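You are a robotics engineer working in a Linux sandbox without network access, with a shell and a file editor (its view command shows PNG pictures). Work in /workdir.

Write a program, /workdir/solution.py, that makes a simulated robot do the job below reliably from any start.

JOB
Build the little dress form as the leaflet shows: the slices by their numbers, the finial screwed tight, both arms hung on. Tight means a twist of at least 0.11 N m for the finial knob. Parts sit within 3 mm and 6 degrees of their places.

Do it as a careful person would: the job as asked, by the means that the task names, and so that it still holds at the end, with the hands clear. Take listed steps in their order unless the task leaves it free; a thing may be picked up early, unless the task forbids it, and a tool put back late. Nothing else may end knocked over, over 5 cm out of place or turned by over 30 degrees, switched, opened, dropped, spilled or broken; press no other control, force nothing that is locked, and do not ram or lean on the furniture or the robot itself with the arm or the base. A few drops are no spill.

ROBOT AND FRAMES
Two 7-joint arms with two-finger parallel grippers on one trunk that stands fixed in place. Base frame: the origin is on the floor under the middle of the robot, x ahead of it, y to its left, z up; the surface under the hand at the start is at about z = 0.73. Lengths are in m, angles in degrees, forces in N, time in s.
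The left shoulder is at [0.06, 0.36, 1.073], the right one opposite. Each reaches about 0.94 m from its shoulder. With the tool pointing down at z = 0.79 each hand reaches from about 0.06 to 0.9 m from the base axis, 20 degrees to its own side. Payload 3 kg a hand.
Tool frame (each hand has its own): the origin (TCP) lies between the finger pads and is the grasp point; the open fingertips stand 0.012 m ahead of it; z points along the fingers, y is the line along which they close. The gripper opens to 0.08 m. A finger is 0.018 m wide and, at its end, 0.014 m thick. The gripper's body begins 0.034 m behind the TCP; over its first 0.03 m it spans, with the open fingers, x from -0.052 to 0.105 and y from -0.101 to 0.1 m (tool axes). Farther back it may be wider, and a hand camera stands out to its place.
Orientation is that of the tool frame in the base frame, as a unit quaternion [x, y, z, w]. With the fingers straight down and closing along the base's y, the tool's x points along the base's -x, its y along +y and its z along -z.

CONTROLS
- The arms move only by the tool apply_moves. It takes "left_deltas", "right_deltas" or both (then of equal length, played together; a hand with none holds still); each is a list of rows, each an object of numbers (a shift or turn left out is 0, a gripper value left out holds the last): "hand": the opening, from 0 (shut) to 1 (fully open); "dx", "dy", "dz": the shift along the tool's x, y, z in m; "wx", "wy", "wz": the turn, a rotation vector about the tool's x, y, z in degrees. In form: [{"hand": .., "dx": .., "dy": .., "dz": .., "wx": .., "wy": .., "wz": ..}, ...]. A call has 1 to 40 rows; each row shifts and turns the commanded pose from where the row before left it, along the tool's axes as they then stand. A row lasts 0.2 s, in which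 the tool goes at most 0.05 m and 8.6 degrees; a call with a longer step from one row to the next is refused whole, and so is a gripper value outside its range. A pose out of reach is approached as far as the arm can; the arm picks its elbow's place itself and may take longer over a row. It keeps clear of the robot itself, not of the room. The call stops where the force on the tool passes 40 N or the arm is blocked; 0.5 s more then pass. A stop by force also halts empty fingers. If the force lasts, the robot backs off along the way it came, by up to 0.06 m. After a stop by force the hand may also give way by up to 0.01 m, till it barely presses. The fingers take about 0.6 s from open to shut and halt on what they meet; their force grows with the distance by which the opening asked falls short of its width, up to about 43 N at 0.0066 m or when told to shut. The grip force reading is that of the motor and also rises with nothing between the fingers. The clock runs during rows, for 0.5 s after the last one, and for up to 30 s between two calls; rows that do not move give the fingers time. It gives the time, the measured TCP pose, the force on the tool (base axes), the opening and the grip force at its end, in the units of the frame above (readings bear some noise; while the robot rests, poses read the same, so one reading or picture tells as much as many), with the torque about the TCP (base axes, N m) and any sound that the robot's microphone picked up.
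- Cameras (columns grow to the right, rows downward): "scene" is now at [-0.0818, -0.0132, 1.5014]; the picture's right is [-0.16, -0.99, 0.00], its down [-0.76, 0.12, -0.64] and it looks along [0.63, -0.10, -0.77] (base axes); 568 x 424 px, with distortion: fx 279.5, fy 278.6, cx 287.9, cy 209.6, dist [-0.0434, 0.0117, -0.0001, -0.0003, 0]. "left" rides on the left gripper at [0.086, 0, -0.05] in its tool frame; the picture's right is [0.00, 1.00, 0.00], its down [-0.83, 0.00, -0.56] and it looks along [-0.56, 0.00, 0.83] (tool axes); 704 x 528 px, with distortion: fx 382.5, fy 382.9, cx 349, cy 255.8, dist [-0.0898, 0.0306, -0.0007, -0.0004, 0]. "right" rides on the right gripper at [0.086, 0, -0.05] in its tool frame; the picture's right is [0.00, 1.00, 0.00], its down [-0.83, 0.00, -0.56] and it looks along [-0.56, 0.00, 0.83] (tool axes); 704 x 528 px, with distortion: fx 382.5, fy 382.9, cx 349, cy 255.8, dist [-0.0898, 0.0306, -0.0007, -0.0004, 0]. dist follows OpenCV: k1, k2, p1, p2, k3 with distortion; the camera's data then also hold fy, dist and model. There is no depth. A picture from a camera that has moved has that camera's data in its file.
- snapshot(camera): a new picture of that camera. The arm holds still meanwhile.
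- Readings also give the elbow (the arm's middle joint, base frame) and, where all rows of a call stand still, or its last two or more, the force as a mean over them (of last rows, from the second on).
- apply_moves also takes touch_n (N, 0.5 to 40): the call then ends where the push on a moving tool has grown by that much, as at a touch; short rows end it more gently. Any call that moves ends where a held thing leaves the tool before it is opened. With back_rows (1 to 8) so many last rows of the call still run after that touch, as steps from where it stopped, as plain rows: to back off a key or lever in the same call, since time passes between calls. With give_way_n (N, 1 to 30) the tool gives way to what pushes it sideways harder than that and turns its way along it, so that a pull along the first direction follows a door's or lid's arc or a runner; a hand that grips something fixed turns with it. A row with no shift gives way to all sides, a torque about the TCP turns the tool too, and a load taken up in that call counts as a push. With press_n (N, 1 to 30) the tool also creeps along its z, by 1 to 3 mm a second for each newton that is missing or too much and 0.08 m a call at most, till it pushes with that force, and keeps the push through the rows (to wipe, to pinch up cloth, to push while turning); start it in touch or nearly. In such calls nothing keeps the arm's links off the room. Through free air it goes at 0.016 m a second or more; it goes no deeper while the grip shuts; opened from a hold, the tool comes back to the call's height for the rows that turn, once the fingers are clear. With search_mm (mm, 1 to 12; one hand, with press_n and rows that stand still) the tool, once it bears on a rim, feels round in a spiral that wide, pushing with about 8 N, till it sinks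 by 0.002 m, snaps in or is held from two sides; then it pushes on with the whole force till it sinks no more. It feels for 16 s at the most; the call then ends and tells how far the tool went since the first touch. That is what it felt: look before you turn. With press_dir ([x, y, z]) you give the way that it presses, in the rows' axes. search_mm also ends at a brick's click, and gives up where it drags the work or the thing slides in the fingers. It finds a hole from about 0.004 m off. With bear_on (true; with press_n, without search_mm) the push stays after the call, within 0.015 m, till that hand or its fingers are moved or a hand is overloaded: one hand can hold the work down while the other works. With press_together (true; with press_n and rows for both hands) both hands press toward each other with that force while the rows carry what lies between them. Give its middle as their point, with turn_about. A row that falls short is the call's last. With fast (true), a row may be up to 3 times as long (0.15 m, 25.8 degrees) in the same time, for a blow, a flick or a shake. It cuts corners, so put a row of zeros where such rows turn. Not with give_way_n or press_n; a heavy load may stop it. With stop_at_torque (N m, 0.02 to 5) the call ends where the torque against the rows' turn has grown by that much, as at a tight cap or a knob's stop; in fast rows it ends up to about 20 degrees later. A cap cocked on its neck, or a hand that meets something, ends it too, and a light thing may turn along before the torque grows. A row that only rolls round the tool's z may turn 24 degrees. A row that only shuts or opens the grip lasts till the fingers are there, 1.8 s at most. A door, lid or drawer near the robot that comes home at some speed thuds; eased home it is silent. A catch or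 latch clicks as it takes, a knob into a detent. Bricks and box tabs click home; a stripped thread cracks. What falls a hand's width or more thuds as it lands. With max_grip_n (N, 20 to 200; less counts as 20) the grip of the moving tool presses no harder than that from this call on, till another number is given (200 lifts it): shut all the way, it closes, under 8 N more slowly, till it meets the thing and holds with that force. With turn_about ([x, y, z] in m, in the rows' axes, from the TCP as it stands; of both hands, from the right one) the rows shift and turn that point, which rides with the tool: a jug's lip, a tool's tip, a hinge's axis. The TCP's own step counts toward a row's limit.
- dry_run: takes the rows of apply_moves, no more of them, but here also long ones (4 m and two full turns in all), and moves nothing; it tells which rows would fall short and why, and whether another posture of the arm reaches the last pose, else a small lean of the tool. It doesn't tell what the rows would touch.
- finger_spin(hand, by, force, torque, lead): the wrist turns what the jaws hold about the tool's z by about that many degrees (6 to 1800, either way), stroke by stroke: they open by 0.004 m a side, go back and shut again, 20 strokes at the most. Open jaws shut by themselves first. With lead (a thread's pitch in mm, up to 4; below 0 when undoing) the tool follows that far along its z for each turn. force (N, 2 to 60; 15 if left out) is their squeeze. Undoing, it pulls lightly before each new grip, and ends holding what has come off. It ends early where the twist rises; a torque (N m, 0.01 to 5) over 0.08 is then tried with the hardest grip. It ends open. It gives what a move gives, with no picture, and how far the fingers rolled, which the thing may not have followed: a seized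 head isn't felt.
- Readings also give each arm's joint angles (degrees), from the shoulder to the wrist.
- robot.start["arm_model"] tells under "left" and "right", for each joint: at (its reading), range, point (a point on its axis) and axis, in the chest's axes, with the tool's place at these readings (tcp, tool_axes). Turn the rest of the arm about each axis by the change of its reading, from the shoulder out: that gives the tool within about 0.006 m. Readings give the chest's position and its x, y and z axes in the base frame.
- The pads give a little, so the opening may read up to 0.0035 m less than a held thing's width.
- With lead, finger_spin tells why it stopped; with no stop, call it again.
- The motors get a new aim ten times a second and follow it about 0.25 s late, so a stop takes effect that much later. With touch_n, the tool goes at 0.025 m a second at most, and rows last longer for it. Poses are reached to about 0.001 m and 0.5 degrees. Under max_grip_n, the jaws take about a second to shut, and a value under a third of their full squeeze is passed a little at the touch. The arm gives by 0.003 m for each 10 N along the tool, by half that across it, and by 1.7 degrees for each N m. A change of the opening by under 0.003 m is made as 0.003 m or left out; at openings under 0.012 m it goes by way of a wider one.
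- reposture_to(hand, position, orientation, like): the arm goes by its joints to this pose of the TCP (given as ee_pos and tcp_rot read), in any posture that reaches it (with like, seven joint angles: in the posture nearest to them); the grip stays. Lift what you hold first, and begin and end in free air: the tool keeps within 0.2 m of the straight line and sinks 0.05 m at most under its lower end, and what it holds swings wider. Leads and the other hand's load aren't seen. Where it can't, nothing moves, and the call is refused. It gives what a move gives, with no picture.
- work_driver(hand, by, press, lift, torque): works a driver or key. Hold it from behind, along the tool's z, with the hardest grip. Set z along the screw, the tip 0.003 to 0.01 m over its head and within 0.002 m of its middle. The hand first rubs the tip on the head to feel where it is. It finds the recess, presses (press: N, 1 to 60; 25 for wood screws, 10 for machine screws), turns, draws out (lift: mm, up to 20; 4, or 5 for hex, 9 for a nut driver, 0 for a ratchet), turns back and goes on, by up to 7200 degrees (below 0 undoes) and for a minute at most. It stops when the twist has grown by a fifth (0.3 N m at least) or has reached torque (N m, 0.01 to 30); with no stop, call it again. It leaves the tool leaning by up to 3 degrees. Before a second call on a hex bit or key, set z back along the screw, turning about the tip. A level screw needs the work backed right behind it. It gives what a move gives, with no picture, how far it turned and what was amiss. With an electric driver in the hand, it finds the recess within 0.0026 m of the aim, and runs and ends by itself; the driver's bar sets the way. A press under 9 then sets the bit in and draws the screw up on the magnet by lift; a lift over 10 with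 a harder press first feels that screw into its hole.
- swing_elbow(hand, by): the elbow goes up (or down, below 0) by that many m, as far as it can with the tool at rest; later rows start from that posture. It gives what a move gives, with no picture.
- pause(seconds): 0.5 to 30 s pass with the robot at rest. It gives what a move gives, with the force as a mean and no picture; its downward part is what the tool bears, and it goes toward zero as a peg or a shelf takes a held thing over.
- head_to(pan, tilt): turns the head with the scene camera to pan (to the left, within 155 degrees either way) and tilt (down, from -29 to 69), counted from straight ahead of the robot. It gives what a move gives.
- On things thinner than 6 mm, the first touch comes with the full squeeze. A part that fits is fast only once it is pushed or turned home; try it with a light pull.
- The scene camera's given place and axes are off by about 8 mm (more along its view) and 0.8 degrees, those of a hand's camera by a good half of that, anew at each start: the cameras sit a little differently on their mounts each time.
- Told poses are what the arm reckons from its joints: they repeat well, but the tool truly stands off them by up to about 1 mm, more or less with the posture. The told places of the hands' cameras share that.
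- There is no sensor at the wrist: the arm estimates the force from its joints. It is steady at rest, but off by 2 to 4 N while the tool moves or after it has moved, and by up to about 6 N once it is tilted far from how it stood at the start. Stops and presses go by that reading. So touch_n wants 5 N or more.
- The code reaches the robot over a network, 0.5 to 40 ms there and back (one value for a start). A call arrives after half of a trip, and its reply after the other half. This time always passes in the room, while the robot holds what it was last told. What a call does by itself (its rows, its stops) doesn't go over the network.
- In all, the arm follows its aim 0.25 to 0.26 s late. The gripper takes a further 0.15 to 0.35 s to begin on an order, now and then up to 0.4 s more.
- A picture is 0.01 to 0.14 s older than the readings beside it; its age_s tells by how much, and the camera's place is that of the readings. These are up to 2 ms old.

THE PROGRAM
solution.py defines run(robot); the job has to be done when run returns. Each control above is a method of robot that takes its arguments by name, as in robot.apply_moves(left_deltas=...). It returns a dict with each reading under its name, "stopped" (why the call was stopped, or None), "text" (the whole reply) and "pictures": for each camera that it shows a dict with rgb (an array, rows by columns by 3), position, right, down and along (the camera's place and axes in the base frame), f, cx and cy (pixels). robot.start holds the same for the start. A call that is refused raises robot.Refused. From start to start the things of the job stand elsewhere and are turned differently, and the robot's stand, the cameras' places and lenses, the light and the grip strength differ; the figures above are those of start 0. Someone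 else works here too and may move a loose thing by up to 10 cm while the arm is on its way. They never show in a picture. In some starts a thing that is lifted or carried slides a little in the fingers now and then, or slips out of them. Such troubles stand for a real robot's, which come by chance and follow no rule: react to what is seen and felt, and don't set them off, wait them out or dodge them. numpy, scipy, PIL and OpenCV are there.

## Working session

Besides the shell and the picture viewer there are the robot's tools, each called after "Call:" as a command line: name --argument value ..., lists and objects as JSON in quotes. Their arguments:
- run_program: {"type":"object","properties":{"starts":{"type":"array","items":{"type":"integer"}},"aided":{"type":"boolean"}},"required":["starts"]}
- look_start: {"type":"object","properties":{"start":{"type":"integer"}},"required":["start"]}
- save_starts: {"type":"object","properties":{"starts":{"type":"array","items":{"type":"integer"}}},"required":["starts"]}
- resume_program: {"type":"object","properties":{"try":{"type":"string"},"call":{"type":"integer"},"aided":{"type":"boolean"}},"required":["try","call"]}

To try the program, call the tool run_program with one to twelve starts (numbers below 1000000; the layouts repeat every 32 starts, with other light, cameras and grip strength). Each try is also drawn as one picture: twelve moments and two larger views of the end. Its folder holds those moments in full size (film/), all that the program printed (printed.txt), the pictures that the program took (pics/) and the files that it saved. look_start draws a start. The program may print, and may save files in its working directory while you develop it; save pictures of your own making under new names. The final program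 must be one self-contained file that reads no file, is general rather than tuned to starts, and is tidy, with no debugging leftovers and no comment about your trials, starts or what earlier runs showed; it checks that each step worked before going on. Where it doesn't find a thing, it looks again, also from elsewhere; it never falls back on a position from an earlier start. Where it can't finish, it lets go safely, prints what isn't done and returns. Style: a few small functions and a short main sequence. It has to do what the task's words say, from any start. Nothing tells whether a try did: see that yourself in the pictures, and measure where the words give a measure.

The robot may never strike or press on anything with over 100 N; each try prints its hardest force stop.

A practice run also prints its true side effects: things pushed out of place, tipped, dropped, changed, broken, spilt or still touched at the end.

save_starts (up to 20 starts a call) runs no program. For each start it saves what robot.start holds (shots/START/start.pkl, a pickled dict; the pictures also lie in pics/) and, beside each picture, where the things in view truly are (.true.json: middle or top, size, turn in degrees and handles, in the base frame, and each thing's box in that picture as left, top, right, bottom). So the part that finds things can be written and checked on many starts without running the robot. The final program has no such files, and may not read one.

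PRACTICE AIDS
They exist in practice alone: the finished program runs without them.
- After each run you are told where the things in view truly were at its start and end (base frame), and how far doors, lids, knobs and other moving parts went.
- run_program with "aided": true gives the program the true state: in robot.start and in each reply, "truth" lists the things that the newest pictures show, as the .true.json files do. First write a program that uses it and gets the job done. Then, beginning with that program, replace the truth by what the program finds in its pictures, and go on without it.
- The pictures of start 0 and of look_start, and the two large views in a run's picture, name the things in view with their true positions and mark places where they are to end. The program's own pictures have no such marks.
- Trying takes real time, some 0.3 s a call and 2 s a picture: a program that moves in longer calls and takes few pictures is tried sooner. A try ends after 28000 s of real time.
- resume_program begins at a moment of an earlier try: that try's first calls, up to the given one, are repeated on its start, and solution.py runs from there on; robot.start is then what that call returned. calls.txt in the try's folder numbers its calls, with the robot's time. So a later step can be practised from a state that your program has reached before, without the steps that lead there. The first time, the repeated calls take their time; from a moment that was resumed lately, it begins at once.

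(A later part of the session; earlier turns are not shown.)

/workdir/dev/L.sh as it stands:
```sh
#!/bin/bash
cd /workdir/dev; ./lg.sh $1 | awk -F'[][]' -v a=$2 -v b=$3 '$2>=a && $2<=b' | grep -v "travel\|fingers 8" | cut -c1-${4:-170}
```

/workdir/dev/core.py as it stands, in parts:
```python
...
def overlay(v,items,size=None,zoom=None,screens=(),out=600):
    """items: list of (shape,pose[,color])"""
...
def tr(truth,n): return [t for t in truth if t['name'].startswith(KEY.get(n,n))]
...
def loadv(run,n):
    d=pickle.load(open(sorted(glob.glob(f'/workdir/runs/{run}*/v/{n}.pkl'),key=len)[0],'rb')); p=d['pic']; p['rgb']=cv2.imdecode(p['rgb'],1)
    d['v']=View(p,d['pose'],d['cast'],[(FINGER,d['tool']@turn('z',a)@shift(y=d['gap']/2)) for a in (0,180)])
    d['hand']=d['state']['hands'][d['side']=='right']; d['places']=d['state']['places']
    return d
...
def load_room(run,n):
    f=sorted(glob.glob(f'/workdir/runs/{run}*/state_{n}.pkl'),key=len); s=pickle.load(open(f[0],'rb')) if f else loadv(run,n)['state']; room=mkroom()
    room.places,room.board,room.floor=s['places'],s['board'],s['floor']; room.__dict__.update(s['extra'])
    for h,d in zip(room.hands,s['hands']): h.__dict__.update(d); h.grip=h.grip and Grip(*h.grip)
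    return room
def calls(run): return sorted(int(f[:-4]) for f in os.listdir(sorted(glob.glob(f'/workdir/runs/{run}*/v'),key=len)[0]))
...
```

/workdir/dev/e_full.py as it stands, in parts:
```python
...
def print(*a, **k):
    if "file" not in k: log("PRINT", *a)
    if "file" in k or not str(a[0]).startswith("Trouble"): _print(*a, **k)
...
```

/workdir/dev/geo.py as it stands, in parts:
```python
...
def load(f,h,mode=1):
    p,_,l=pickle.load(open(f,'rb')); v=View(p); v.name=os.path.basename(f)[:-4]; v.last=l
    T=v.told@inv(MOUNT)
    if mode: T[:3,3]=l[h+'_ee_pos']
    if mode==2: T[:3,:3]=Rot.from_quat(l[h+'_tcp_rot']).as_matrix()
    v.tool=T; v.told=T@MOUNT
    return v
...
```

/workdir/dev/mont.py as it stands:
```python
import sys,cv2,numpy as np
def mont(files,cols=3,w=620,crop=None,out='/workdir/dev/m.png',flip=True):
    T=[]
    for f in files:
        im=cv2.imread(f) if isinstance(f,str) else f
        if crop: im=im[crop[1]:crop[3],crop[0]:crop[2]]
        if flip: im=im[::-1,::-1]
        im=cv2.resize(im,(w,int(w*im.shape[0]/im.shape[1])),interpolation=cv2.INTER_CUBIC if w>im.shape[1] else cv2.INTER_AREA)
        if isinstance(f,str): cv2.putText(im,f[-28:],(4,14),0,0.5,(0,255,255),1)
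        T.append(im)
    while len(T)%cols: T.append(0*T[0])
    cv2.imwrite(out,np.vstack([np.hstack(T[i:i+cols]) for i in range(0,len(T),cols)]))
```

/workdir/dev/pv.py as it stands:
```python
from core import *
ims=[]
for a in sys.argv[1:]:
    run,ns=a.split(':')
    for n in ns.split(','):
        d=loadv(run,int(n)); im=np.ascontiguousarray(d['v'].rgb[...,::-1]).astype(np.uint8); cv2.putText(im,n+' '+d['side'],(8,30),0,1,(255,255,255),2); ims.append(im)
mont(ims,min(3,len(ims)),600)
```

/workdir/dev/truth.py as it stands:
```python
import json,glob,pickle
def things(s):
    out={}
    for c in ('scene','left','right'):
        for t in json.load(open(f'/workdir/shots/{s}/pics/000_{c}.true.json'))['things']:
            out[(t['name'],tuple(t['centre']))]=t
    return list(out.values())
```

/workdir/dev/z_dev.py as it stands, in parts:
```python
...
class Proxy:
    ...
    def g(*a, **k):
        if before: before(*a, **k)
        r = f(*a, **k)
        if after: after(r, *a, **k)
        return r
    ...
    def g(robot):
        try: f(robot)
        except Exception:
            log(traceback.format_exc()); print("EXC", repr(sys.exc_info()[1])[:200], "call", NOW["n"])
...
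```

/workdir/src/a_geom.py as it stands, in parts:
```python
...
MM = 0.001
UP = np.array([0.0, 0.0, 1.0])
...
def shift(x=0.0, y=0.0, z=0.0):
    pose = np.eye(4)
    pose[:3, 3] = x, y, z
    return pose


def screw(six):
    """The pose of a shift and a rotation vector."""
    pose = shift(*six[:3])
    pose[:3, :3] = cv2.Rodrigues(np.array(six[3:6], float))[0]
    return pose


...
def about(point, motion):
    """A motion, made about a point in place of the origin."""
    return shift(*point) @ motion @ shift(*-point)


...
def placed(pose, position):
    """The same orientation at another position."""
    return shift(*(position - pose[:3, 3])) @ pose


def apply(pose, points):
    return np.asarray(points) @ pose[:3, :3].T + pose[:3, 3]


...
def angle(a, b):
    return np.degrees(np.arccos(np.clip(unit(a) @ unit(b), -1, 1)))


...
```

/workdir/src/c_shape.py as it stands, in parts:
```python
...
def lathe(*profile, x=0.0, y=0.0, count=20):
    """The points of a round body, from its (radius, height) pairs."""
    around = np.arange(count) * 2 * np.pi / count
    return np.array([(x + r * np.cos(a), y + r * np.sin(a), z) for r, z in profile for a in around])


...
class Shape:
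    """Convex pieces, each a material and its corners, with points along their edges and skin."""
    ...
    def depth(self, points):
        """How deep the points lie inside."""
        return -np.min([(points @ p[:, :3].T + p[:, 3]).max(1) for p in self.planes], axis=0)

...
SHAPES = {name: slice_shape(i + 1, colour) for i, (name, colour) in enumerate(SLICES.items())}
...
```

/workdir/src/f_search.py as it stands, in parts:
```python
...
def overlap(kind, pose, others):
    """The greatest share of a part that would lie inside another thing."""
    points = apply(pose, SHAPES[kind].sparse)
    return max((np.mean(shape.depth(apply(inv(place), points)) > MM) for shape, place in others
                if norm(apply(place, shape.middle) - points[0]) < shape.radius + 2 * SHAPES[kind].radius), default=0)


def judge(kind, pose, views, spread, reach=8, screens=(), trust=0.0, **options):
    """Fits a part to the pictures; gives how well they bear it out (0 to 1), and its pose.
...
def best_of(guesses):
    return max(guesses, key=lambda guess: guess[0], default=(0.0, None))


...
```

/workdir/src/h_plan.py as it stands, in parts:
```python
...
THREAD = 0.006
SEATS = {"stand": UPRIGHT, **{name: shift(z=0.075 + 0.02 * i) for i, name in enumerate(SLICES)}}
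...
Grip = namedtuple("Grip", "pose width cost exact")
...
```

```bash
cd /workdir/dev; cat lg.sh; ./L.sh 044_start26 95 104; ./L.sh 044_start26 388 395;  ./L.sh 044_start26 510 517; ./L.sh 044_start26 780 788; ./L.sh 044_start26 920 930
```

```text
#!/bin/bash
d=$(ls -d /workdir/runs/* | tail -1); [ -n "$1" ] && d=$(ls -d /workdir/runs/$1* | head -1)
sed 's/; the commanded.*//; s/: the force on the tool changed by as much as was asked//; s/.press_dir.: \[[^]]*\]/dir/; s/ M\[[^]]*\]//; s/  */ /g' $d/log.txt | cut -c1-200
[95] fingers 0 {'max_grip_n': 30} F[-0.9 -0.1 0.4] gap 33.8/19
[96] move l {} err [ 0.07 -0.08 -0. 0.01 0.21 -0.11] F[ 0.4 0.1 -0.7] gap 33.8/20
[98] judge hip 0.68 [-0.52 0.41 0.04 -0.03 0.19 0.04] T [-2.4 1.5 -0.7] yaw 0.3 tilt 14.2/14
[98] refit hip 0.68 s 0.918 [-0.58 0.39 0.1 -0.08 0.17 -0.04] T [-2.5 1.5 -0.6] yaw 0.2 tilt 14.2/14
[98] hold [ 0.36 0.25 0.02 -0.32 0.3 -0.36]
[101] move l {} err [-0.22 0.13 0.06 0.14 -0.03 0.12] F[-0.3 2. -0.9] gap 33.8/19
[103] judge hip 0.65 [-0.06 0.01 0.06 0.06 0. -0.02] T [ 1.4 3. -1.2] yaw -0.1 tilt 0.2/0
[103] refit hip 0.65 s 0.917 [-0.1 0.03 0.1 0.09 0.02 -0.01] T [ 1.4 3. -1.1] yaw -0.1 tilt 0.2/0
[103] hold [ 0.41 0.26 -0.04 -0.37 0.32 -0.34]
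[103] judge hem 0.00 [ 0.4 0.95 -1.6 -0. -0.01 -0.16] T [-0.1 -0.1 -1. ] yaw -0.5 tilt 0.0/0
[103] PRINT Trouble: the hem is not seen on the form
[104] fingers 0 {} F[-0.3 1.9 -0.8] gap 33.8/18
[104] PUT [0.47 0.15 0.74] left w38 tilt -0 cost 0.02
[392] move l {} err [-0.02 0.34 0.15 0. -0.1 -0.22] F[-0.5 1.6 0.3] gap 27.0/19
[394] judge neck 0.68 [ 0.11 0.03 -0.1 0.12 0.1 0.06] T [ 0.1 0.1 -1. ] yaw 91.9 tilt 0.1/0
[394] refit neck 0.68 s 0.930 [ 0.33 0.06 -0.21 0.15 0.13 0.75] T [ 0.3 0.2 -1.2] yaw 92.5 tilt 0.1/0
[394] hold [-0.3 0.11 0.19 -0.51 0.52 0.03]
[394] judge shoulder 0.00 [-0.43 1.76 -1.25 0.01 0.02 0.09] T [-0.3 0.3 -0.3] yaw 0.1 tilt 0.0/0
[394] PRINT Trouble: the shoulder is not seen on the form
[395] fingers 0 {} F[-0.5 1.7 0.3] gap 27.0/19
[395] PUT [0.47 0.23 0.74] left w30 tilt -0 cost 0.04
[514] move l {} err [ 0.24 0.15 -0.61 -0.08 -0.27 0.03] F[0.9 5.4 2.7] gap 21.1/20
[516] judge finial 0.71 [-0.36 0.05 -0.05 0.03 -0.06 -0.01] T [-0.1 -0.1 2.2] yaw -9.0 tilt 0.3/5
[516] refit finial 0.68 s 1.004 [-0.59 0.09 0.41 0.62 -0.77 -0.1 ] T [-0.4 -0.1 2.6] yaw -9.1 tilt 1.2/5
[516] hold [ 0.33 0.32 0.07 -0.05 0.02 0.05]
[516] judge neck 0.00 [ 0.49 -0.15 0.04 -0. -0. -0. ] T [ 1. -1.5 0.6] yaw 178.0 tilt 0.0/0
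[516] PRINT Trouble: the neck is not seen on the form
[517] fingers 0 {} F[0.8 5.3 2.7] gap 21.1/20
[517] PUT [ 0.48 -0.04 0.75] left w22 tilt 2 cost 1.53
[780] move l {} err [-0.04 0.01 0.24 0.18 0.03 0.1 ] F[0.9 0.8 0. ] gap 17.5/20
[782] judge first arm 0.58 [ 0.14 0.24 -0.08 -0.08 -0.35 -0.12] T [ 0.3 -1.8 -1.2] yaw 0.4 tilt 2.3/2
[782] hold [ 0.28 -0.06 -0.45 -0.11 -0.45 0.49]
[787] judge first arm 0.42 [ 0.54 0.19 -0.23 -0.09 -0.7 -0.33] T [-0.5 -2. -1. ] yaw 1.0 tilt 0.7/1
[787] hold [ 0.6 -0.12 -0.44 -0.42 -0.25 1.17]
[787] judge shoulder 0.00 [-0.87 0.39 -0.65 0.01 0. -0.52] T [-0.5 -0. -0.2] yaw 0.0 tilt 0.0/0
[787] PRINT Trouble: the shoulder is not seen on the form
[788] fingers 0 {} F[-0.9 0.5 -1. ] gap 17.3/20
[788] PUT [ 0.68 -0.28 0.83] left w22 tilt -40 cost 1.61
[923] judge first arm 0.73 [ 0.67 -1.92 0.44 -3.25 -0.12 0.05] T [ 0. -1. -0.3] yaw -0.4 tilt 3.2/3
[923] judge first arm 0.44 [-0.24 -2.28 0.17 -3.19 -0.49 -4.41] T [ 4.8 0.2 -0.6] yaw 25.2 tilt 3.2/3
[923] judge first arm 0.16 [ 0.43 -2.53 -0.55 -2.93 -0.28 -2.56] T [ 9.6 4.2 -1.3] yaw 57.1 tilt 2.9/3
[923] judge first arm 0.15 [ 0.74 -2.44 -0.52 -2.93 -0.16 -1.69] T [11.4 10. -1.3] yaw 87.9 tilt 2.9/3
[923] judge first arm 0.23 [ 0.89 -2.38 -0.28 -2.85 -0.02 -1.96] T [ 9.9 15.8 -1.1] yaw 117.6 tilt 2.8/3
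[923] judge first arm 0.18 [ 0.47 -1.9 0.15 -2.76 0.19 1. ] T [ 5.3 20.4 -0.6] yaw 150.6 tilt 2.8/3
[923] judge first arm 0.18 [ 2.35 -2.21 0.34 -2.56 0.1 -8.27] T [ 1.5 21.5 -0.4] yaw 171.3 tilt 2.6/3
[923] judge first arm 0.12 [ 1.09 -2.97 0.58 -0.51 -0.1 -3.08] T [-5.5 19.2 -0.2] yaw -153.5 tilt 0.5/3
[923] judge first arm 0.12 [ 1.66 -2.83 -0.98 -1.69 1.33 2.05] T [-9. 15.1 -1.8] yaw -118.4 tilt 2.1/3
[923] judge first arm 0.17 [ 2.1 -2.23 -0.25 -1.91 1.82 -2.23] T [-10.1 10. -1. ] yaw -92.7 tilt 2.6/3
[923] judge first arm 0.34 [ 1.19 -1.88 0.37 -2.7 1. -2.13] T [-9.4 4.7 -0.4] yaw -62.6 tilt 2.9/3
[923] judge first arm 0.49 [ 1.66 -2.34 0.88 -3.2 0.31 5.02] T [-4.7 0.1 0.1] yaw -25.4 tilt 3.2/3
[928] judge shoulder 0.07 [-0.92 -0.21 0.5 -0. 0. 0.83] T [-0.7 -0.9 0.4] yaw -19.0 tilt 0.0/0
[928] judge shoulder 0.00 [ 0.16 0.23 -0.04 -0. 0.01 0.61] T [ 0.4 -0.4 -0.1] yaw -14.2 tilt 0.0/0
[928] judge shoulder 0.09 [-0.71 -0.25 0.34 -0.01 0.01 2.94] T [-0.4 -0.9 0.3] yaw -6.9 tilt 0.0/0
[928] judge shoulder 0.00 [-0.22 -0.04 -0.09 -0. 0.05 4.9 ] T [ 0.1 -0.6 -0.2] yaw 0.0 tilt 0.1/0
[928] judge shoulder 0.00 [-0.2 -0.06 -0.14 0. 0.05 -0.01] T [ 0.1 -0.6 -0.2] yaw 0.1 tilt 0.0/0
[928] judge shoulder 0.00 [-0.18 -0.07 -0.18 0.01 0.04 -4.92] T [ 0.2 -0.6 -0.3] yaw 0.2 tilt 0.0/0
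[928] judge shoulder 0.00 [ 0.51 0.17 -0.39 0. -0. -1.51] T [ 0.9 -0.3 -0.5] yaw 8.6 tilt 0.0/0
[928] judge shoulder 0.08 [-1.11 1.49 0.98 0.01 0. -0.61] T [-0.8 1.1 0.9] yaw 14.5 tilt 0.0/0
[928] judge shoulder 0.00 [ 0.27 1.82 -0.71 0.01 0. -0.82] T [ 0.6 1.4 -0.8] yaw 19.3 tilt 0.0/0
[928] PRINT Trouble: the shoulder is not seen on the form
```

```bash
cd /workdir/dev; cat core.py; python3 pv.py 044_start26:103,394,516,787,928 044_start28:219,467,833,1006
```

```text
import glob,os,pickle,time,sys
_files=[f for f in sorted(glob.glob('/workdir/src/[a-y]_*.py'))]
exec(compile(''.join(open(f).read() for f in _files),'all','exec'))
from mont import mont
np.set_printoptions(suppress=True,precision=2,linewidth=200)
def overlay(v,items,size=None,zoom=None,screens=(),out=600):
    """items: list of (shape,pose[,color])"""
    pts=[v.project(apply(it[1],v.outline(it[0],it[1],screens)[0])) for it in items]
    allp=np.concatenate(pts) if sum(map(len,pts)) else np.array([[0,0],[700,520.]])
    c=(allp.min(0)+allp.max(0))/2; s=size or np.ptp(allp,axis=0).max()*1.15+16; k=out/s
    A=np.array([[k,0,out/2-k*c[0]],[0,k,out/2-k*c[1]]])
    im=cv2.warpAffine(np.ascontiguousarray(v.rgb[...,::-1]).clip(0,255).astype(np.uint8),A,(out,out),flags=cv2.INTER_CUBIC)
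    for it,p in zip(items,pts):
        for q in p: cv2.circle(im,tuple(int(round(x*8)) for x in A@np.r_[q,1]),8,it[2] if len(it)>2 else (255,255,0),-1,cv2.LINE_AA,3)
    return im
def tpose(t,name=None):
    sh=SHAPES[name]
    return shift(*t['centre'])@turn('z',t['yaw'])@shift(*-sh.middle)
def diff(a,b,shape=None):
    m=np.zeros(3) if shape is None else shape.middle
    return np.r_[(apply(a,m)-apply(b,m))*1e3,np.degrees(unscrew(a@inv(b))[3:])]
def tcp(l,h):
    T=shift(*l[h+'_ee_pos']); T[:3,:3]=Rotation.from_quat(l[h+'_tcp_rot']).as_matrix(); return T
def hand_view(h,pic,l,corr=np.eye(4)):
    T=placed(told_pose(pic)@inv(MOUNT),np.array(l[h+'_ee_pos'])); g=l[h+'_finger_gap']/2
    return View(pic,T@MOUNT@corr,None,[(FINGER,T@turn('z',a)@shift(y=g)) for a in (0,180)])
KEY={'neck':'form neck','disc':'neck disc','stand':'dress form stand','arm':'form arm','board':'green work','leaflet':'dress form leaflet'}
def tr(truth,n): return [t for t in truth if t['name'].startswith(KEY.get(n,n))]
STARTS=[1,4,5,8,9,11,15,16,20,25,26,28]
def old_survey(s):
    out,truth=pickle.load(open(f'/workdir/runs/007_start{s}/survey.pkl','rb')); C=pickle.load(open('/workdir/dev/cal.pkl','rb'))[s]
    V=[hand_view(*o,C[o[0]+'c']) for o in out[1:]]; sv=View(out[0][1],told_pose(out[0][1])); B=C['leftB']
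    sv.pose=B@inv(fit(SHAPES['board'],find_board([sv]),[sv],(20,20,10,1,1,2))[0])@sv.pose
    for W in (V[:5],V[5:],[sv]):
        c=colour_cast(W,B)
        for v in W: v.cast=c
    return sv,V,B,truth
def loadv(run,n):
    d=pickle.load(open(sorted(glob.glob(f'/workdir/runs/{run}*/v/{n}.pkl'),key=len)[0],'rb')); p=d['pic']; p['rgb']=cv2.imdecode(p['rgb'],1)
    d['v']=View(p,d['pose'],d['cast'],[(FINGER,d['tool']@turn('z',a)@shift(y=d['gap']/2)) for a in (0,180)])
    d['hand']=d['state']['hands'][d['side']=='right']; d['places']=d['state']['places']
    return d
def mkhand(side):
    h=Hand.__new__(Hand); Arm.__init__(h,1 if side=='left' else -1); h.side=side; h.gap=.08; h.load=None; h.joints=h.rest; return h
def mkroom():
    R=Room.__new__(Room); R.hands=[mkhand('left'),mkhand('right')]; R.places,R.mounted,R.tried,R.begun={},[],Counter(),set(); return R
def load_room(run,n):
    f=sorted(glob.glob(f'/workdir/runs/{run}*/state_{n}.pkl'),key=len); s=pickle.load(open(f[0],'rb')) if f else loadv(run,n)['state']; room=mkroom()
    room.places,room.board,room.floor=s['places'],s['board'],s['floor']; room.__dict__.update(s['extra'])
    for h,d in zip(room.hands,s['hands']): h.__dict__.update(d); h.grip=h.grip and Grip(*h.grip)
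    return room
def calls(run): return sorted(int(f[:-4]) for f in os.listdir(sorted(glob.glob(f'/workdir/runs/{run}*/v'),key=len)[0]))
def load_survey(run):
    C=calls(run); H=next(h for h in (loadv(run,n)['state']['hands'] for n in C[8:]) if h[1]['cast'] is not None); V=[]; T={}
    for n in C:
        d=loadv(run,n)
        if d['state']['hands'][1]['cast'] is not None and d['state']['floor']<.8: break
        h=H[d['side']=='right']; v=d['v']; v.pose=d['tool']@h['mount']; v.cast=h['cast']; V.append(v); T.update({t['name']:t for t in d['truth']})
    return V,d['state']['board'],list(T.values())
def why(S,h,g,pose=None):
    R=S.room; pose=S.poses[0] if pose is None else pose; tool=pose@g.pose
    tools=[st@g.pose for st in way_to(S.name,pose)]; boxes=hand_boxes(min(g.width+PLAY,.08)); o={}
    for n,P in R.places.items():
        b=np.c_[apply(P,SHAPES[n].points),np.full(len(SHAPES[n].points),0 if n==S.name else SHAPES[n].spacing)]; fl=R.floor; R.floor=0
        c=[R.hand_clearance(t,boxes,b) for t in tools]; R.floor=fl
        if min(c)<.008: o[n]=(np.array(c)*1e3).round(1)
    q,st=h.postures(tools)
    return 'z%s floor %.1f %s IK %s arm %s'%(tool[:3,2].round(2),1e3*R.hand_clearance(tools[-1],boxes,np.zeros((0,4))),o,q is not None,q is not None and round(1e3*R.arm_clearance(h.forward(q[-1]),S.others)))
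```

```bash
cd /workdir/dev; cat > t70.py <<'EOF'
from core import *
for run,n,name,d in (('044_start26',103,'hem',(.4,.95,-1.6)),('044_start26',394,'shoulder',(-.43,1.76,-1.25)),('044_start26',516,'neck',(.49,-.15,.04)),('044_start26',787,'shoulder',(-.87,.39,-.65))):
    R=load_room(run,n); P=shift(*np.array(d)*MM)@R.places[name]
    print(n,name,{k:round(overlap(name,P,[(SHAPES[k],p)]),2) for k,p in R.places.items() if k!=name and overlap(name,P,[(SHAPES[k],p)])>0},{k:round(R.places[k][2,3]*1e3-SEATS[k][2,3]*1e3,1) for k in R.mounted})
S=dict(SEATS); S['finial']=shift(z=-THREAD)@S['finial']
for name in S:
    sh=SHAPES[name]; idx=np.unique((sh.points/sh.cell).round(),axis=0,return_index=True)[1]; core=(sh.points-3*MM*sh.normals)[idx]
    o=[]
    for dz in (-3.5,-2.5,-1.5,0,1.5,2.5,3.5,-10,-20):
        P=shift(1.5*MM,0,dz*MM)@S[name]; oth=[(SHAPES[k],p) for k,p in S.items() if k!=name]
        o.append('%.2f/%.2f'%(overlap(name,P,oth),max(np.mean(s.depth(apply(inv(p)@P,core))>0) for s,p in oth)))
    print('%-10s'%name,*o)
EOF
python3 t70.py; ./L.sh 044_start30 490 512 | tail -30; grep -n "overlap" ../src/*.py
```

```text
103 hem {'stand': np.float64(0.24)} {'stand': np.float64(739.7), 'hem': np.float64(739.7)}
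394 shoulder {'bust': np.float64(0.2)} {'stand': np.float64(739.7), 'hem': np.float64(739.2), 'hip': np.float64(738.9), 'belly': np.float64(738.0), 'waist': np.float64(737.6), 'midriff': np.float64(738.0), 'rib': np.float64(738.9), 'bust': np.float64(739.0), 'shoulder': np.float64(739.0)}
516 neck {'disc': np.float64(0.02)} {'stand': np.float64(739.7), 'hem': np.float64(739.2), 'hip': np.float64(738.9), 'belly': np.float64(738.0), 'waist': np.float64(737.6), 'midriff': np.float64(738.0), 'rib': np.float64(738.9), 'bust': np.float64(739.0), 'shoulder': np.float64(738.7), 'neck': np.float64(738.8), 'disc': np.float64(738.8)}
787 shoulder {'bust': np.float64(0.19), 'neck': np.float64(0.03)} {'stand': np.float64(739.7), 'hem': np.float64(739.2), 'hip': np.float64(738.9), 'belly': np.float64(738.0), 'waist': np.float64(737.6), 'midriff': np.float64(738.0), 'rib': np.float64(738.9), 'bust': np.float64(739.0), 'shoulder': np.float64(738.5), 'neck': np.float64(738.7), 'disc': np.float64(738.8), 'finial': np.float64(732.7)}
stand      0.01/0.01 0.01/0.01 0.01/0.01 0.01/0.01 0.06/0.02 0.06/0.03 0.06/0.09 0.00/0.00 0.00/0.00
hem        0.24/0.35 0.24/0.09 0.24/0.06 0.04/0.04 0.28/0.11 0.29/0.14 0.29/0.44 0.03/0.17 0.02/0.53
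hip        0.26/0.37 0.25/0.12 0.24/0.08 0.04/0.04 0.25/0.08 0.25/0.14 0.25/0.38 0.30/0.49 0.24/0.99
belly      0.28/0.44 0.26/0.16 0.26/0.10 0.04/0.04 0.20/0.05 0.20/0.08 0.21/0.26 0.49/0.56 0.50/0.97
waist      0.23/0.32 0.22/0.11 0.21/0.08 0.03/0.05 0.27/0.11 0.28/0.14 0.29/0.38 0.38/0.47 0.32/0.98
midriff    0.18/0.29 0.18/0.07 0.17/0.07 0.07/0.10 0.31/0.13 0.32/0.16 0.33/0.42 0.18/0.43 0.01/0.79
rib        0.19/0.32 0.19/0.09 0.19/0.04 0.04/0.06 0.29/0.10 0.29/0.13 0.29/0.41 0.18/0.40 0.01/0.68
bust       0.21/0.35 0.22/0.09 0.22/0.06 0.04/0.05 0.23/0.09 0.24/0.15 0.25/0.40 0.23/0.46 0.08/0.82
shoulder   0.22/0.35 0.20/0.12 0.20/0.09 0.03/0.03 0.08/0.03 0.08/0.03 0.08/0.10 0.30/0.45 0.25/0.81
neck       0.26/0.30 0.22/0.12 0.20/0.08 0.03/0.05 0.10/0.07 0.12/0.07 0.14/0.17 0.42/0.45 0.49/0.75
disc       0.23/0.72 0.22/0.40 0.22/0.08 0.01/0.03 0.06/0.03 0.06/0.11 0.04/0.21 0.53/0.89 0.69/0.94
finial     0.14/0.24 0.11/0.09 0.09/0.06 0.01/0.05 0.01/0.05 0.00/0.05 0.00/0.05 0.18/0.27 0.54/0.63
first arm  0.08/0.11 0.10/0.08 0.09/0.08 0.08/0.08 0.08/0.08 0.08/0.08 0.08/0.08 0.08/0.14 0.08/0.10
second arm 0.09/0.11 0.11/0.08 0.10/0.08 0.08/0.08 0.08/0.08 0.08/0.08 0.08/0.08 0.08/0.16 0.09/0.12
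[491] move r {} err [-0.38 -0.07 -0.02 -0.19 -0.09 0. ] F[-0.9 -0.2 -1.9] gap 21.1/27
[493] judge finial 0.47 [ 0.14 0.11 -0.09 -0.1 0. 0. ] T [ 1.5 2.1 -1.4] yaw -169.5 tilt 0.3/37
[493] refit finial 0.54 s 1.004 [ 0.62 0.52 -0.19 -0.27 -0.27 0.01] T [ 2. 2.5 -1.5] yaw -169.4 tilt 0.6/37
[493] hold [ 1.15 -1.3 1.85 -13.05 -24.64 -16.08]
[493] judge neck 0.45 [-0.46 0.15 0.27 -0. 0. 0. ] T [-0.1 0.5 0. ] yaw 90.4 tilt 0.0/0
[494] move r {} err [-0.22 -0.29 -0.18 -0.01 0.02 0.15] F[ 0.3 -0.3 -0.7] gap 21.1/27
[496] judge finial 0.50 [ 0.03 0.04 -0.01 -0.02 -0.04 0. ] T [ 1.8 2.2 -1.4] yaw -169.4 tilt 0.1/38
[496] refit finial 0.54 s 1.033 [ 0.5 0.62 0.07 6.39 -3.69 5.43] T [ 2.3 2.8 -1.3] yaw -163.4 tilt 7.3/38
[496] hold [ 1.11 -1.28 1.87 -13.02 -24.64 -16.11]
[497] move r {} err [-0.1 -0.25 -0.09 -0.03 -0.01 0.15] F[ 0.3 -0.3 -0.7] gap 21.1/27
[498] move r {'touch_n': 6} err [ 0.1 0.15 0.01 -0.03 -0.01 0.15] F[-1.8 -0.5 0.6] gap 21.1/27
[498] HEIGHT [ 0.1 0.2 -2. ]
[499] apply_moves heard: thud
[499] fingers 36 {} F[-1.4 -0.3 0.1] gap 35.9/0
[500] move r {} err [ 0.2 -0.55 0.21 -0.03 -0.01 0.15] F[-0.4 -0.8 -1.3] gap 35.9/0
[502] judge finial 0.00 [ 0.02 0.34 0.58 -0.62 -0.21 -0.03] T [178.3 73.7 320.1] yaw -112.6 tilt 0.8/90
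[502] judge finial 0.00 [ 0.01 -0.97 -1.49 -1.12 -0.93 -0.18] T [169.9 83.5 317.9] yaw -112.7 tilt 1.5/90
[505] refit finial 0.07 s 1.000 [-0.02 -6.99 0.19 0.8 -2.66 -2.39] T [173.9 72.5 274.4] yaw -114.9 tilt 2.8/90
[508] refit finial 0.05 s 1.000 [ 1.64 -2.91 -2.14 -6.53 9.59 -0.44] T [175.5 76.5 272.1] yaw -112.6 tilt 11.6/90
[511] refit finial 0.04 s 1.000 [ 1.28 -2.78 -1.83 10.48 34.91 2.92] T [175.2 76.7 272.4] yaw -106.8 tilt 36.4/90
[511] SEATED finial False
[511] PRINT Trouble: the finial did not go into its place
../src/f_search.py:80:def overlap(kind, pose, others):
../src/f_search.py:94:    return edges * max(trust, colours) * (overlap(kind, pose, screens) < 0.15), pose
../src/f_search.py:171:        return rating * (overlap(kind, pose, others) < 0.05), pose
```

```bash
cd /workdir/dev; ./L.sh 044_start30 440 494 | grep -v "judge.*0\.[01][0-9] " | cut -c1-150; python3 pv.py 044_start26:516,561,613 044_start28:833 044_start29:559 044_start30:449
```

```text
[440] move r {} err [-0.24 -0.33 -0.03 0.09 -0.09 0.1 ] F[0.1 1. 0.3] gap 21.1/28
[442] refit finial 0.61 s 1.022 [-0. -0.13 -0.45 0.15 -1.61 0.18] T [-1.3 -0.4 -1.4] yaw 93.4 tilt 84.6/90
[442] hold [ 0.1 0.07 -0.14 -0.1 0.47 -0.01]
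[447] move r {} err [-0.03 -0.1 -0.02 0.05 0.01 0.13] F[-1.9 -0.2 -1.2] gap 21.1/28
[449] refit finial 0.59 s 1.024 [-2.09 -1.05 -0.93 -0.53 0.08 0.25] T [-0.9 -0.6 0. ] yaw 170.8 tilt 0.5/6
[449] hold [ 2.42 0.14 -0.95 0.06 0.79 -0.48]
[449] PRINT Trouble: the neck is not seen on the form
[451] fingers 0 {} F[-1.9 -0.2 -1.2] gap 21.1/28
[451] PUT [0.52 0.13 0.75] right w22 tilt 38 cost 1.99
[456] refit finial 0.75 s 1.016 [-0.18 0.15 0.39 -4.32 -2.67 -0.11] T [-0.4 0.2 1.4] yaw 119.7 tilt 83.9/85
[456] hold [ 1.53 0.22 -1.28 0.1 5.87 -0.31]
[457] move r {} err [-0.06 -0.3 -0.19 -0.09 -0.12 -0.06] F[0.3 0.3 1.2] gap 21.1/27
[458] apply_moves stopped in row 3 (right hand)
[458] move r {'touch_n': 6} err [-0.16 -0.3 3.21 -0.09 -0.12 -0.06] F[1.3 0.4 1.4] gap 21.1/28
[459] fingers 36 {} F[1.4 0.5 1.2] gap 35.9/0
[460] move r {} err [-0.26 0.4 0.11 -0.09 -0.12 -0.06] F[ 1.4 -0.8 2.4] gap 35.9/0
[464] HUNT finial
[474] search finial 0.86 T [ 0.4 -0.2 0.3] yaw 96.4 tilt 86.7/90
[474] TAKE finial right w22 tilt 37 cost 1.94
[481] search finial 0.70 T [-0.1 -0.5 -1.1] yaw 88.4 tilt 76.9/90
[482] fingers 36 {} F[ 0.7 -0.3 1.5] gap 35.0/0
[483] move r {} err [-0.44 0.2 -0.25 -0.1 -0.19 0.08] F[ 2. -0.9 2.1] gap 35.0/0
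[484] move r {'touch_n': 8} err [-0.44 0.3 -0.35 -0.26 -0.23 0.07] F[ 2.2 -0.3 1. ] gap 35.0/0
[485] fingers 0 {'max_grip_n': 30} F[ 2.1 -0.2 1. ] gap 21.1/28
[486] move r {} err [-0.54 -0.1 -0.05 -0.2 -0.13 0.05] F[ 2.9 -1.1 -0.1] gap 21.1/26
[488] refit finial 0.52 s 1.004 [-0.84 0.38 -1.41 11.24 28.75 8.12] T [-0.9 0.6 -2.5] yaw 122.1 tilt 52.4/90
[488] hold [ 1.81 -1.38 1.34 -13.35 -24.65 -15.83]
[491] move r {} err [-0.38 -0.07 -0.02 -0.19 -0.09 0. ] F[-0.9 -0.2 -1.9] gap 21.1/27
[493] refit finial 0.54 s 1.004 [ 0.62 0.52 -0.19 -0.27 -0.27 0.01] T [ 2. 2.5 -1.5] yaw -169.4 tilt 0.6/37
[493] hold [ 1.15 -1.3 1.85 -13.05 -24.64 -16.08]
[494] move r {} err [-0.22 -0.29 -0.18 -0.01 0.02 0.15] F[ 0.3 -0.3 -0.7] gap 21.1/27
```

View /workdir/dev/m.png

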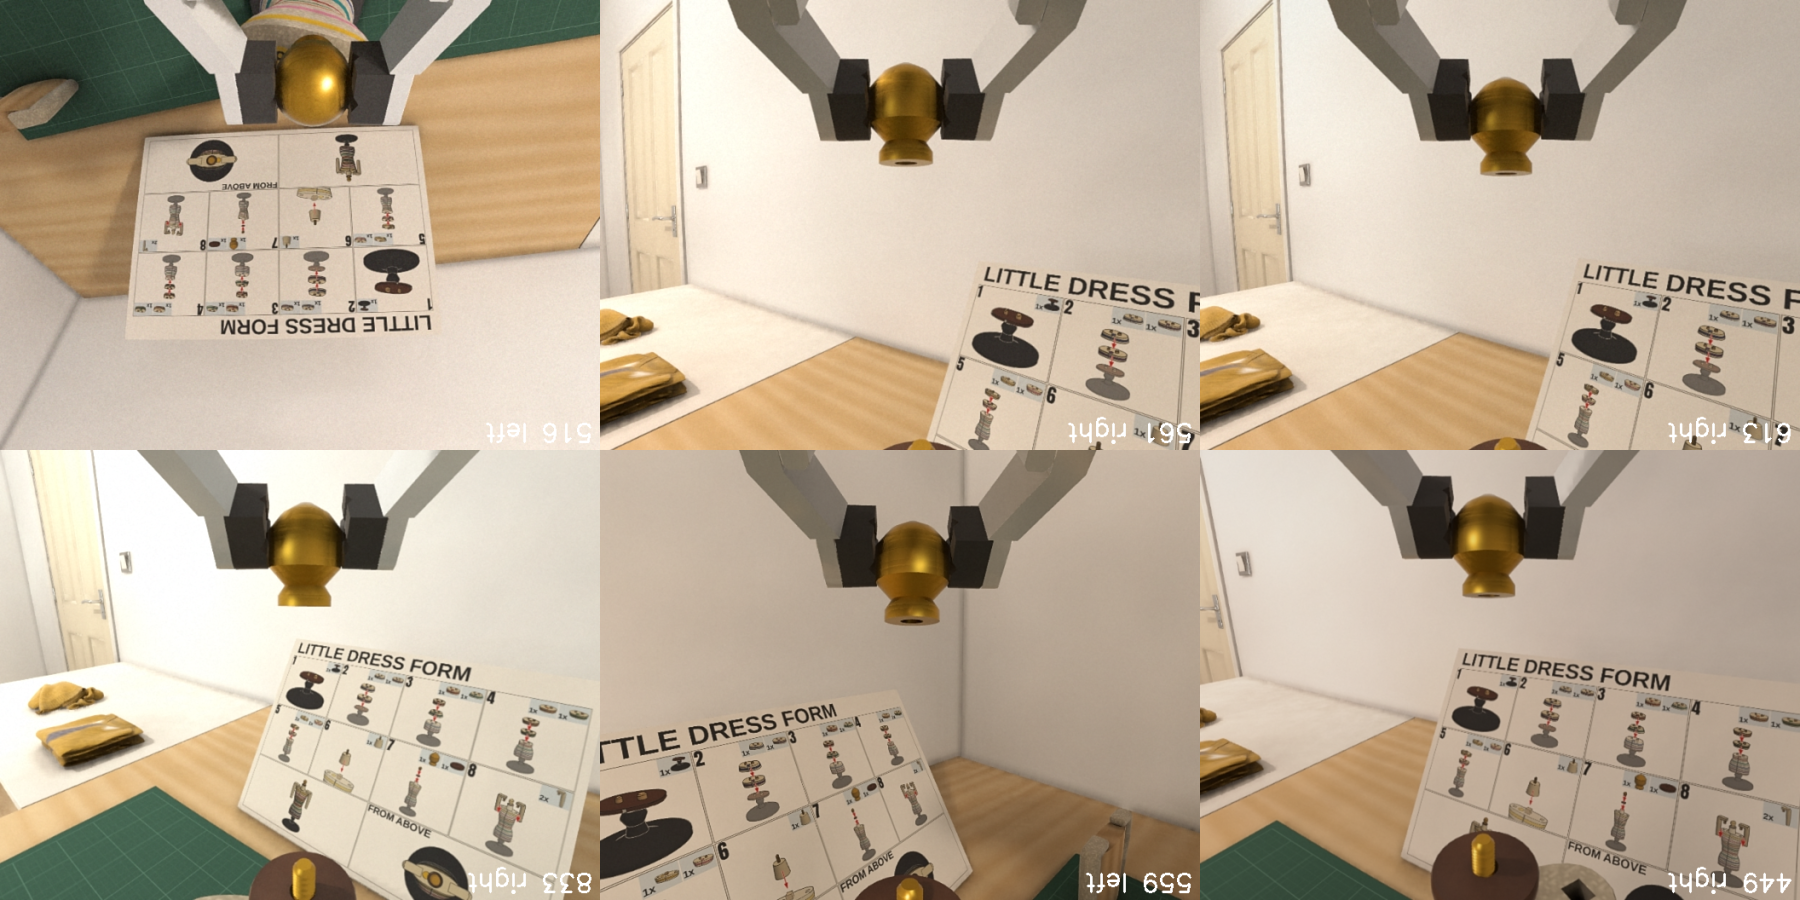

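```bash
cd /workdir/dev; ./L.sh 044_start30 481 494 | grep "judge\|refit\|search" | cut -c1-150; cat > t71.py <<'EOF'
from core import *
ims=[]
for n in (481,488,493):
    d=loadv('044_start30',n); v=d['v']; t=tr(d['truth'],'finial')[0]; print(t)
    P=d['tool']@d['hand']['hold'] if d['hand']['load'] else d['places']['finial']
    ims.append(overlay(v,[(SHAPES['finial'],P)],size=220))
mont(ims,3,600)
EOF
python3 t71.py
```

```text
[481] judge finial 0.65 [-0.5 -0.31 -0.08 -0.98 -0.54 -0.22] T [-0.1 -0.5 0.2] yaw 99.8 tilt 87.8/90
[481] search finial 0.70 T [-0.1 -0.5 -1.1] yaw 88.4 tilt 76.9/90
[488] judge finial 0.34 [-0.23 -0.09 0.13 -0.12 -0.13 0.3 ] T [-0.3 0.1 -0.9] yaw 90.8 tilt 77.0/90
[488] refit finial 0.52 s 1.004 [-0.84 0.38 -1.41 11.24 28.75 8.12] T [-0.9 0.6 -2.5] yaw 122.1 tilt 52.4/90
[493] judge finial 0.47 [ 0.14 0.11 -0.09 -0.1 0. 0. ] T [ 1.5 2.1 -1.4] yaw -169.5 tilt 0.3/37
[493] refit finial 0.54 s 1.004 [ 0.62 0.52 -0.19 -0.27 -0.27 0.01] T [ 2. 2.5 -1.5] yaw -169.4 tilt 0.6/37
[493] judge neck 0.45 [-0.46 0.15 0.27 -0. 0. 0. ] T [-0.1 0.5 0. ] yaw 90.4 tilt 0.0/0
{'name': 'finial knob', 'centre': [0.513, 0.147, 0.75], 'size': [0.022, 0.022, 0.029], 'yaw': 30.0, 'tilt': 90, 'foot_top_z': [0.737, 0.763]}
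{'name': 'finial knob', 'centre': [0.513, 0.146, 0.795], 'size': [0.022, 0.022, 0.029], 'yaw': 30.0, 'tilt': 90, 'foot_top_z': [0.782, 0.808]}
{'name': 'finial knob', 'centre': [0.668, -0.016, 1.09], 'size': [0.022, 0.022, 0.029], 'yaw': -133.0, 'tilt': 37, 'foot_top_z': [1.071, 1.109]}
```

View /workdir/dev/m.png

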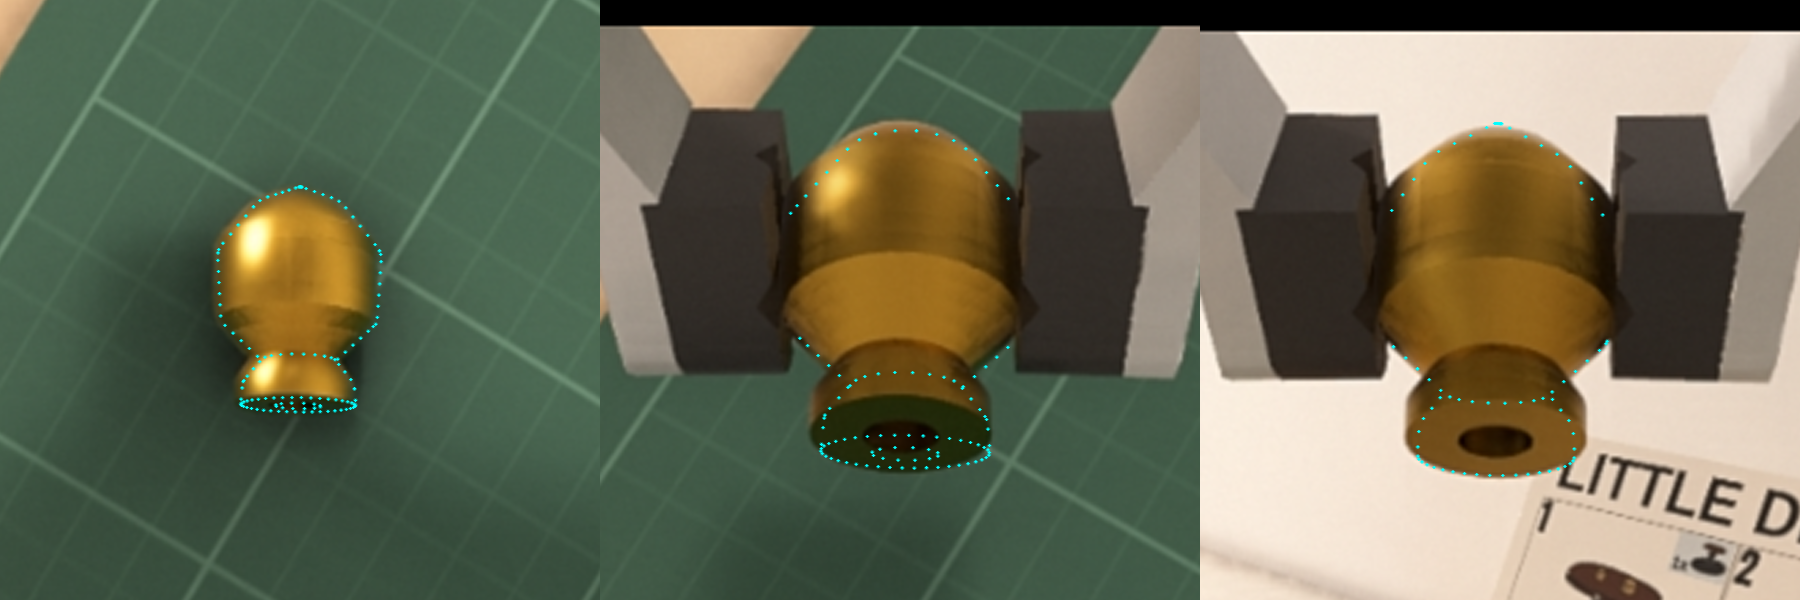

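```bash
cd /workdir/dev; cat > t72.py <<'EOF'
from core import *
out=[]
for f in sorted(glob.glob('/workdir/runs/0[34]*/v')):
    run=f.split('/')[-2]
    for n in calls(run):
        d=pickle.load(open(f'{f}/{n}.pkl','rb')); h=d['state']['hands'][d['side']=='right']
        if h['load'] in ('finial',) and d['gap']<.024 and d['gap']>.018 and tr(d['truth'],'finial') and h['grip'][3]: out.append((run,n))
print(len(out)); pickle.dump(out,open('finial_views.pkl','wb'))
EOF
time python3 t72.py
```

```text
127
real	0m7.046s
user	0m3.494s
sys	0m1.466s
```

```bash
cd /workdir/dev; cat > t73.py <<'EOF'
from core import *
import multiprocessing as mp
L=pickle.load(open('finial_views.pkl','rb'))
old=SHAPES['finial']
split=Shape([("brass", lathe((7.8, 0), (7.5, 3), (5, 6))),("brass", lathe((5, 6), (10.5, 11.1))),
 ("brass", lathe((10.5, 11.1), (11, 20), (5.9, 26.4), (0.3, 29))),("brass", lathe((3.2, -0.1), (3.2, 1), count=12))])
def f(a):
    d=loadv(*a); v=d['v']; t=tr(d['truth'],'finial')[0]; P=d['tool']@d['hand']['hold']; g=Grip(*d['hand']['grip']); P0=d['tool']@inv(g.pose); o=[]
    for sh in (old,split):
        SHAPES['finial']=sh
        m=apply(P,sh.middle); y=d['tool'][:3,1]
        P1=placed(P0,m)@shift(*-sh.middle)
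        R=[judge('finial',about(m,screw(np.r_[0,0,0,np.radians(k)*y]))@P1,[v],(2,2,2,3,3,3),10) for k in range(-48,49,8)]
        r,Q=best_of(R); far=[x for x in R if angle(x[1][:3,2],Q[:3,2])>15]
        o.append((r,angle(Q[:3,2],UP)-t['tilt'],best_of(far)[0],norm(apply(Q,sh.middle)-t['centre'])*1e3))
    return a,t['tilt'],round(angle(P0[:3,2],UP)),np.array(o)
if __name__=='__main__':
    with mp.Pool(2) as p: res=p.map(f,L)
    A=np.array([r[3] for r in res])
    for k in (0,1): print('rating',np.percentile(A[:,k,0],[5,25,50,75]),'tilt err',np.percentile(abs(A[:,k,1]),[50,75,90,95,100]),'margin',np.percentile(A[:,k,0]-A[:,k,2],[5,25,50]),'pos',np.percentile(A[:,k,3],[50,90,100]))
    for r in res:
        if abs(r[3][:,1]).max()>7: print(r[0],r[1],r[2],r[3].ravel())
EOF
time python3 t73.py
```

```text
rating [0.58 0.66 0.7  0.74] tilt err [ 0.78  1.5   2.71 12.64 53.89] margin [0.03 0.11 0.18] pos [ 1.69  2.65 13.72]
rating [0.58 0.63 0.67 0.71] tilt err [ 0.85  1.22  2.09 17.95 52.98] margin [0.04 0.11 0.17] pos [ 1.23  2.09 11.1 ]
('036_start9', 408) 90 89 [  0.69   0.53   0.63   3.11   0.72 -12.13   0.65   2.43]
('041_start16', 840) 90 77 [  0.7  -53.89   0.69   1.88   0.66 -14.3    0.64   1.58]
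('041_start16', 846) 13 0 [ 0.73 27.47  0.65  2.97  0.75  1.23  0.73  2.99]
('041_start16', 853) 91 78 [  0.72 -14.14   0.52   2.42   0.58 -19.52   0.54   2.69]
('041_start16', 902) 10 0 [ 0.21 -1.59  0.18  3.57  0.27 39.05  0.23  2.97]
('041_start18', 630) 0 32 [ 0.34 15.54  0.34 13.72  0.42  4.56  0.39 11.1 ]
('043_start19', 460) 17 0 [ 0.78 -9.14  0.74  0.74  0.75 -1.08  0.73  2.03]
('043_start19', 468) 94 78 [  0.66 -24.19   0.56   1.52   0.63 -38.25   0.54   2.25]
('044_start26', 508) 90 88 [  0.66 -33.82   0.55   2.14   0.68 -40.99   0.57   1.88]
('044_start26', 516) 5 0 [ 0.66 -3.89  0.63  2.82  0.72 35.17  0.65  1.73]
('044_start26', 568) 78 78 [  0.55 -48.16   0.42   0.83   0.55 -48.09   0.34   0.8 ]
('044_start29', 610) 83 78 [  0.58  -6.62   0.51   3.47   0.54 -52.98   0.53   2.47]
real	0m19.690s
user	0m35.755s
sys	0m0.946s
```

```bash
cd /workdir/dev; cat > t74.py <<'EOF'
from core import *
from truth import things
print([ (s,tr(things(s),'finial')[0]['tilt']) for s in range(32) if tr(things(s),'finial')])
c=Counter()
for f in sorted(glob.glob('/workdir/runs/0[34]*/v')):
    run=f.split('/')[-2]; seq=[]
    for n in calls(run):
        d=pickle.load(open(f'{f}/{n}.pkl','rb')); t=tr(d['truth'],'finial')
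        if t and t[0]['centre'][2]<.755 and not any(h['load']=='finial' for h in d['state']['hands']):
            if not seq or seq[-1]!=t[0]['tilt']: seq.append(t[0]['tilt'])
    if seq: print(run,seq,end='; ')
EOF
python3 t74.py
```

```text
[(0, 78), (1, 90), (2, 90), (3, 90), (4, 90), (5, 90), (6, 90), (7, 90), (8, 90), (9, 90), (10, 90), (11, 90), (12, 90), (13, 90), (14, 90), (15, 90), (16, 90), (17, 90), (18, 90), (19, 90), (20, 90), (21, 90), (22, 90), (23, 90), (24, 90), (25, 90), (26, 90), (27, 90), (28, 90), (29, 90), (30, 90), (31, 90)]
030_start1 [90]; 030_start16 [90]; 030_start4 [90]; 030_start8 [90]; 031_start0 [78]; 032_start1 [90]; 033_start1 [90]; 034_start0 [78]; 035_start0 [78]; 036_start0 [78]; 036_start25 [90]; 036_start8 [90]; 036_start9 [90]; 037_start0 [78]; 037_start10 [90]; 037_start2 [90]; 037_start25 [90, 77]; 037_start3 [90]; 037_start6 [90, 77]; 039_start11 [90]; 039_start12 [90, 77]; 039_start13 [90]; 039_start14 [90]; 039_start15 [90]; 039_start5 [90]; 039_start6 [90]; 039_start7 [90]; 040_start6 [90]; 041_start13 [90]; 041_start15 [90, 77]; 041_start16 [90]; 041_start17 [90]; 041_start18 [90, 0]; 041_start7 [90]; 043_start19 [90, 77]; 043_start20 [90]; 043_start21 [90]; 043_start22 [90]; 043_start23 [90]; 043_start24 [90]; 044_start26 [90, 77]; 044_start27 [90]; 044_start28 [90, 79, 90]; 044_start29 [90]; 044_start30 [90]; 044_start31 [90]; 
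```

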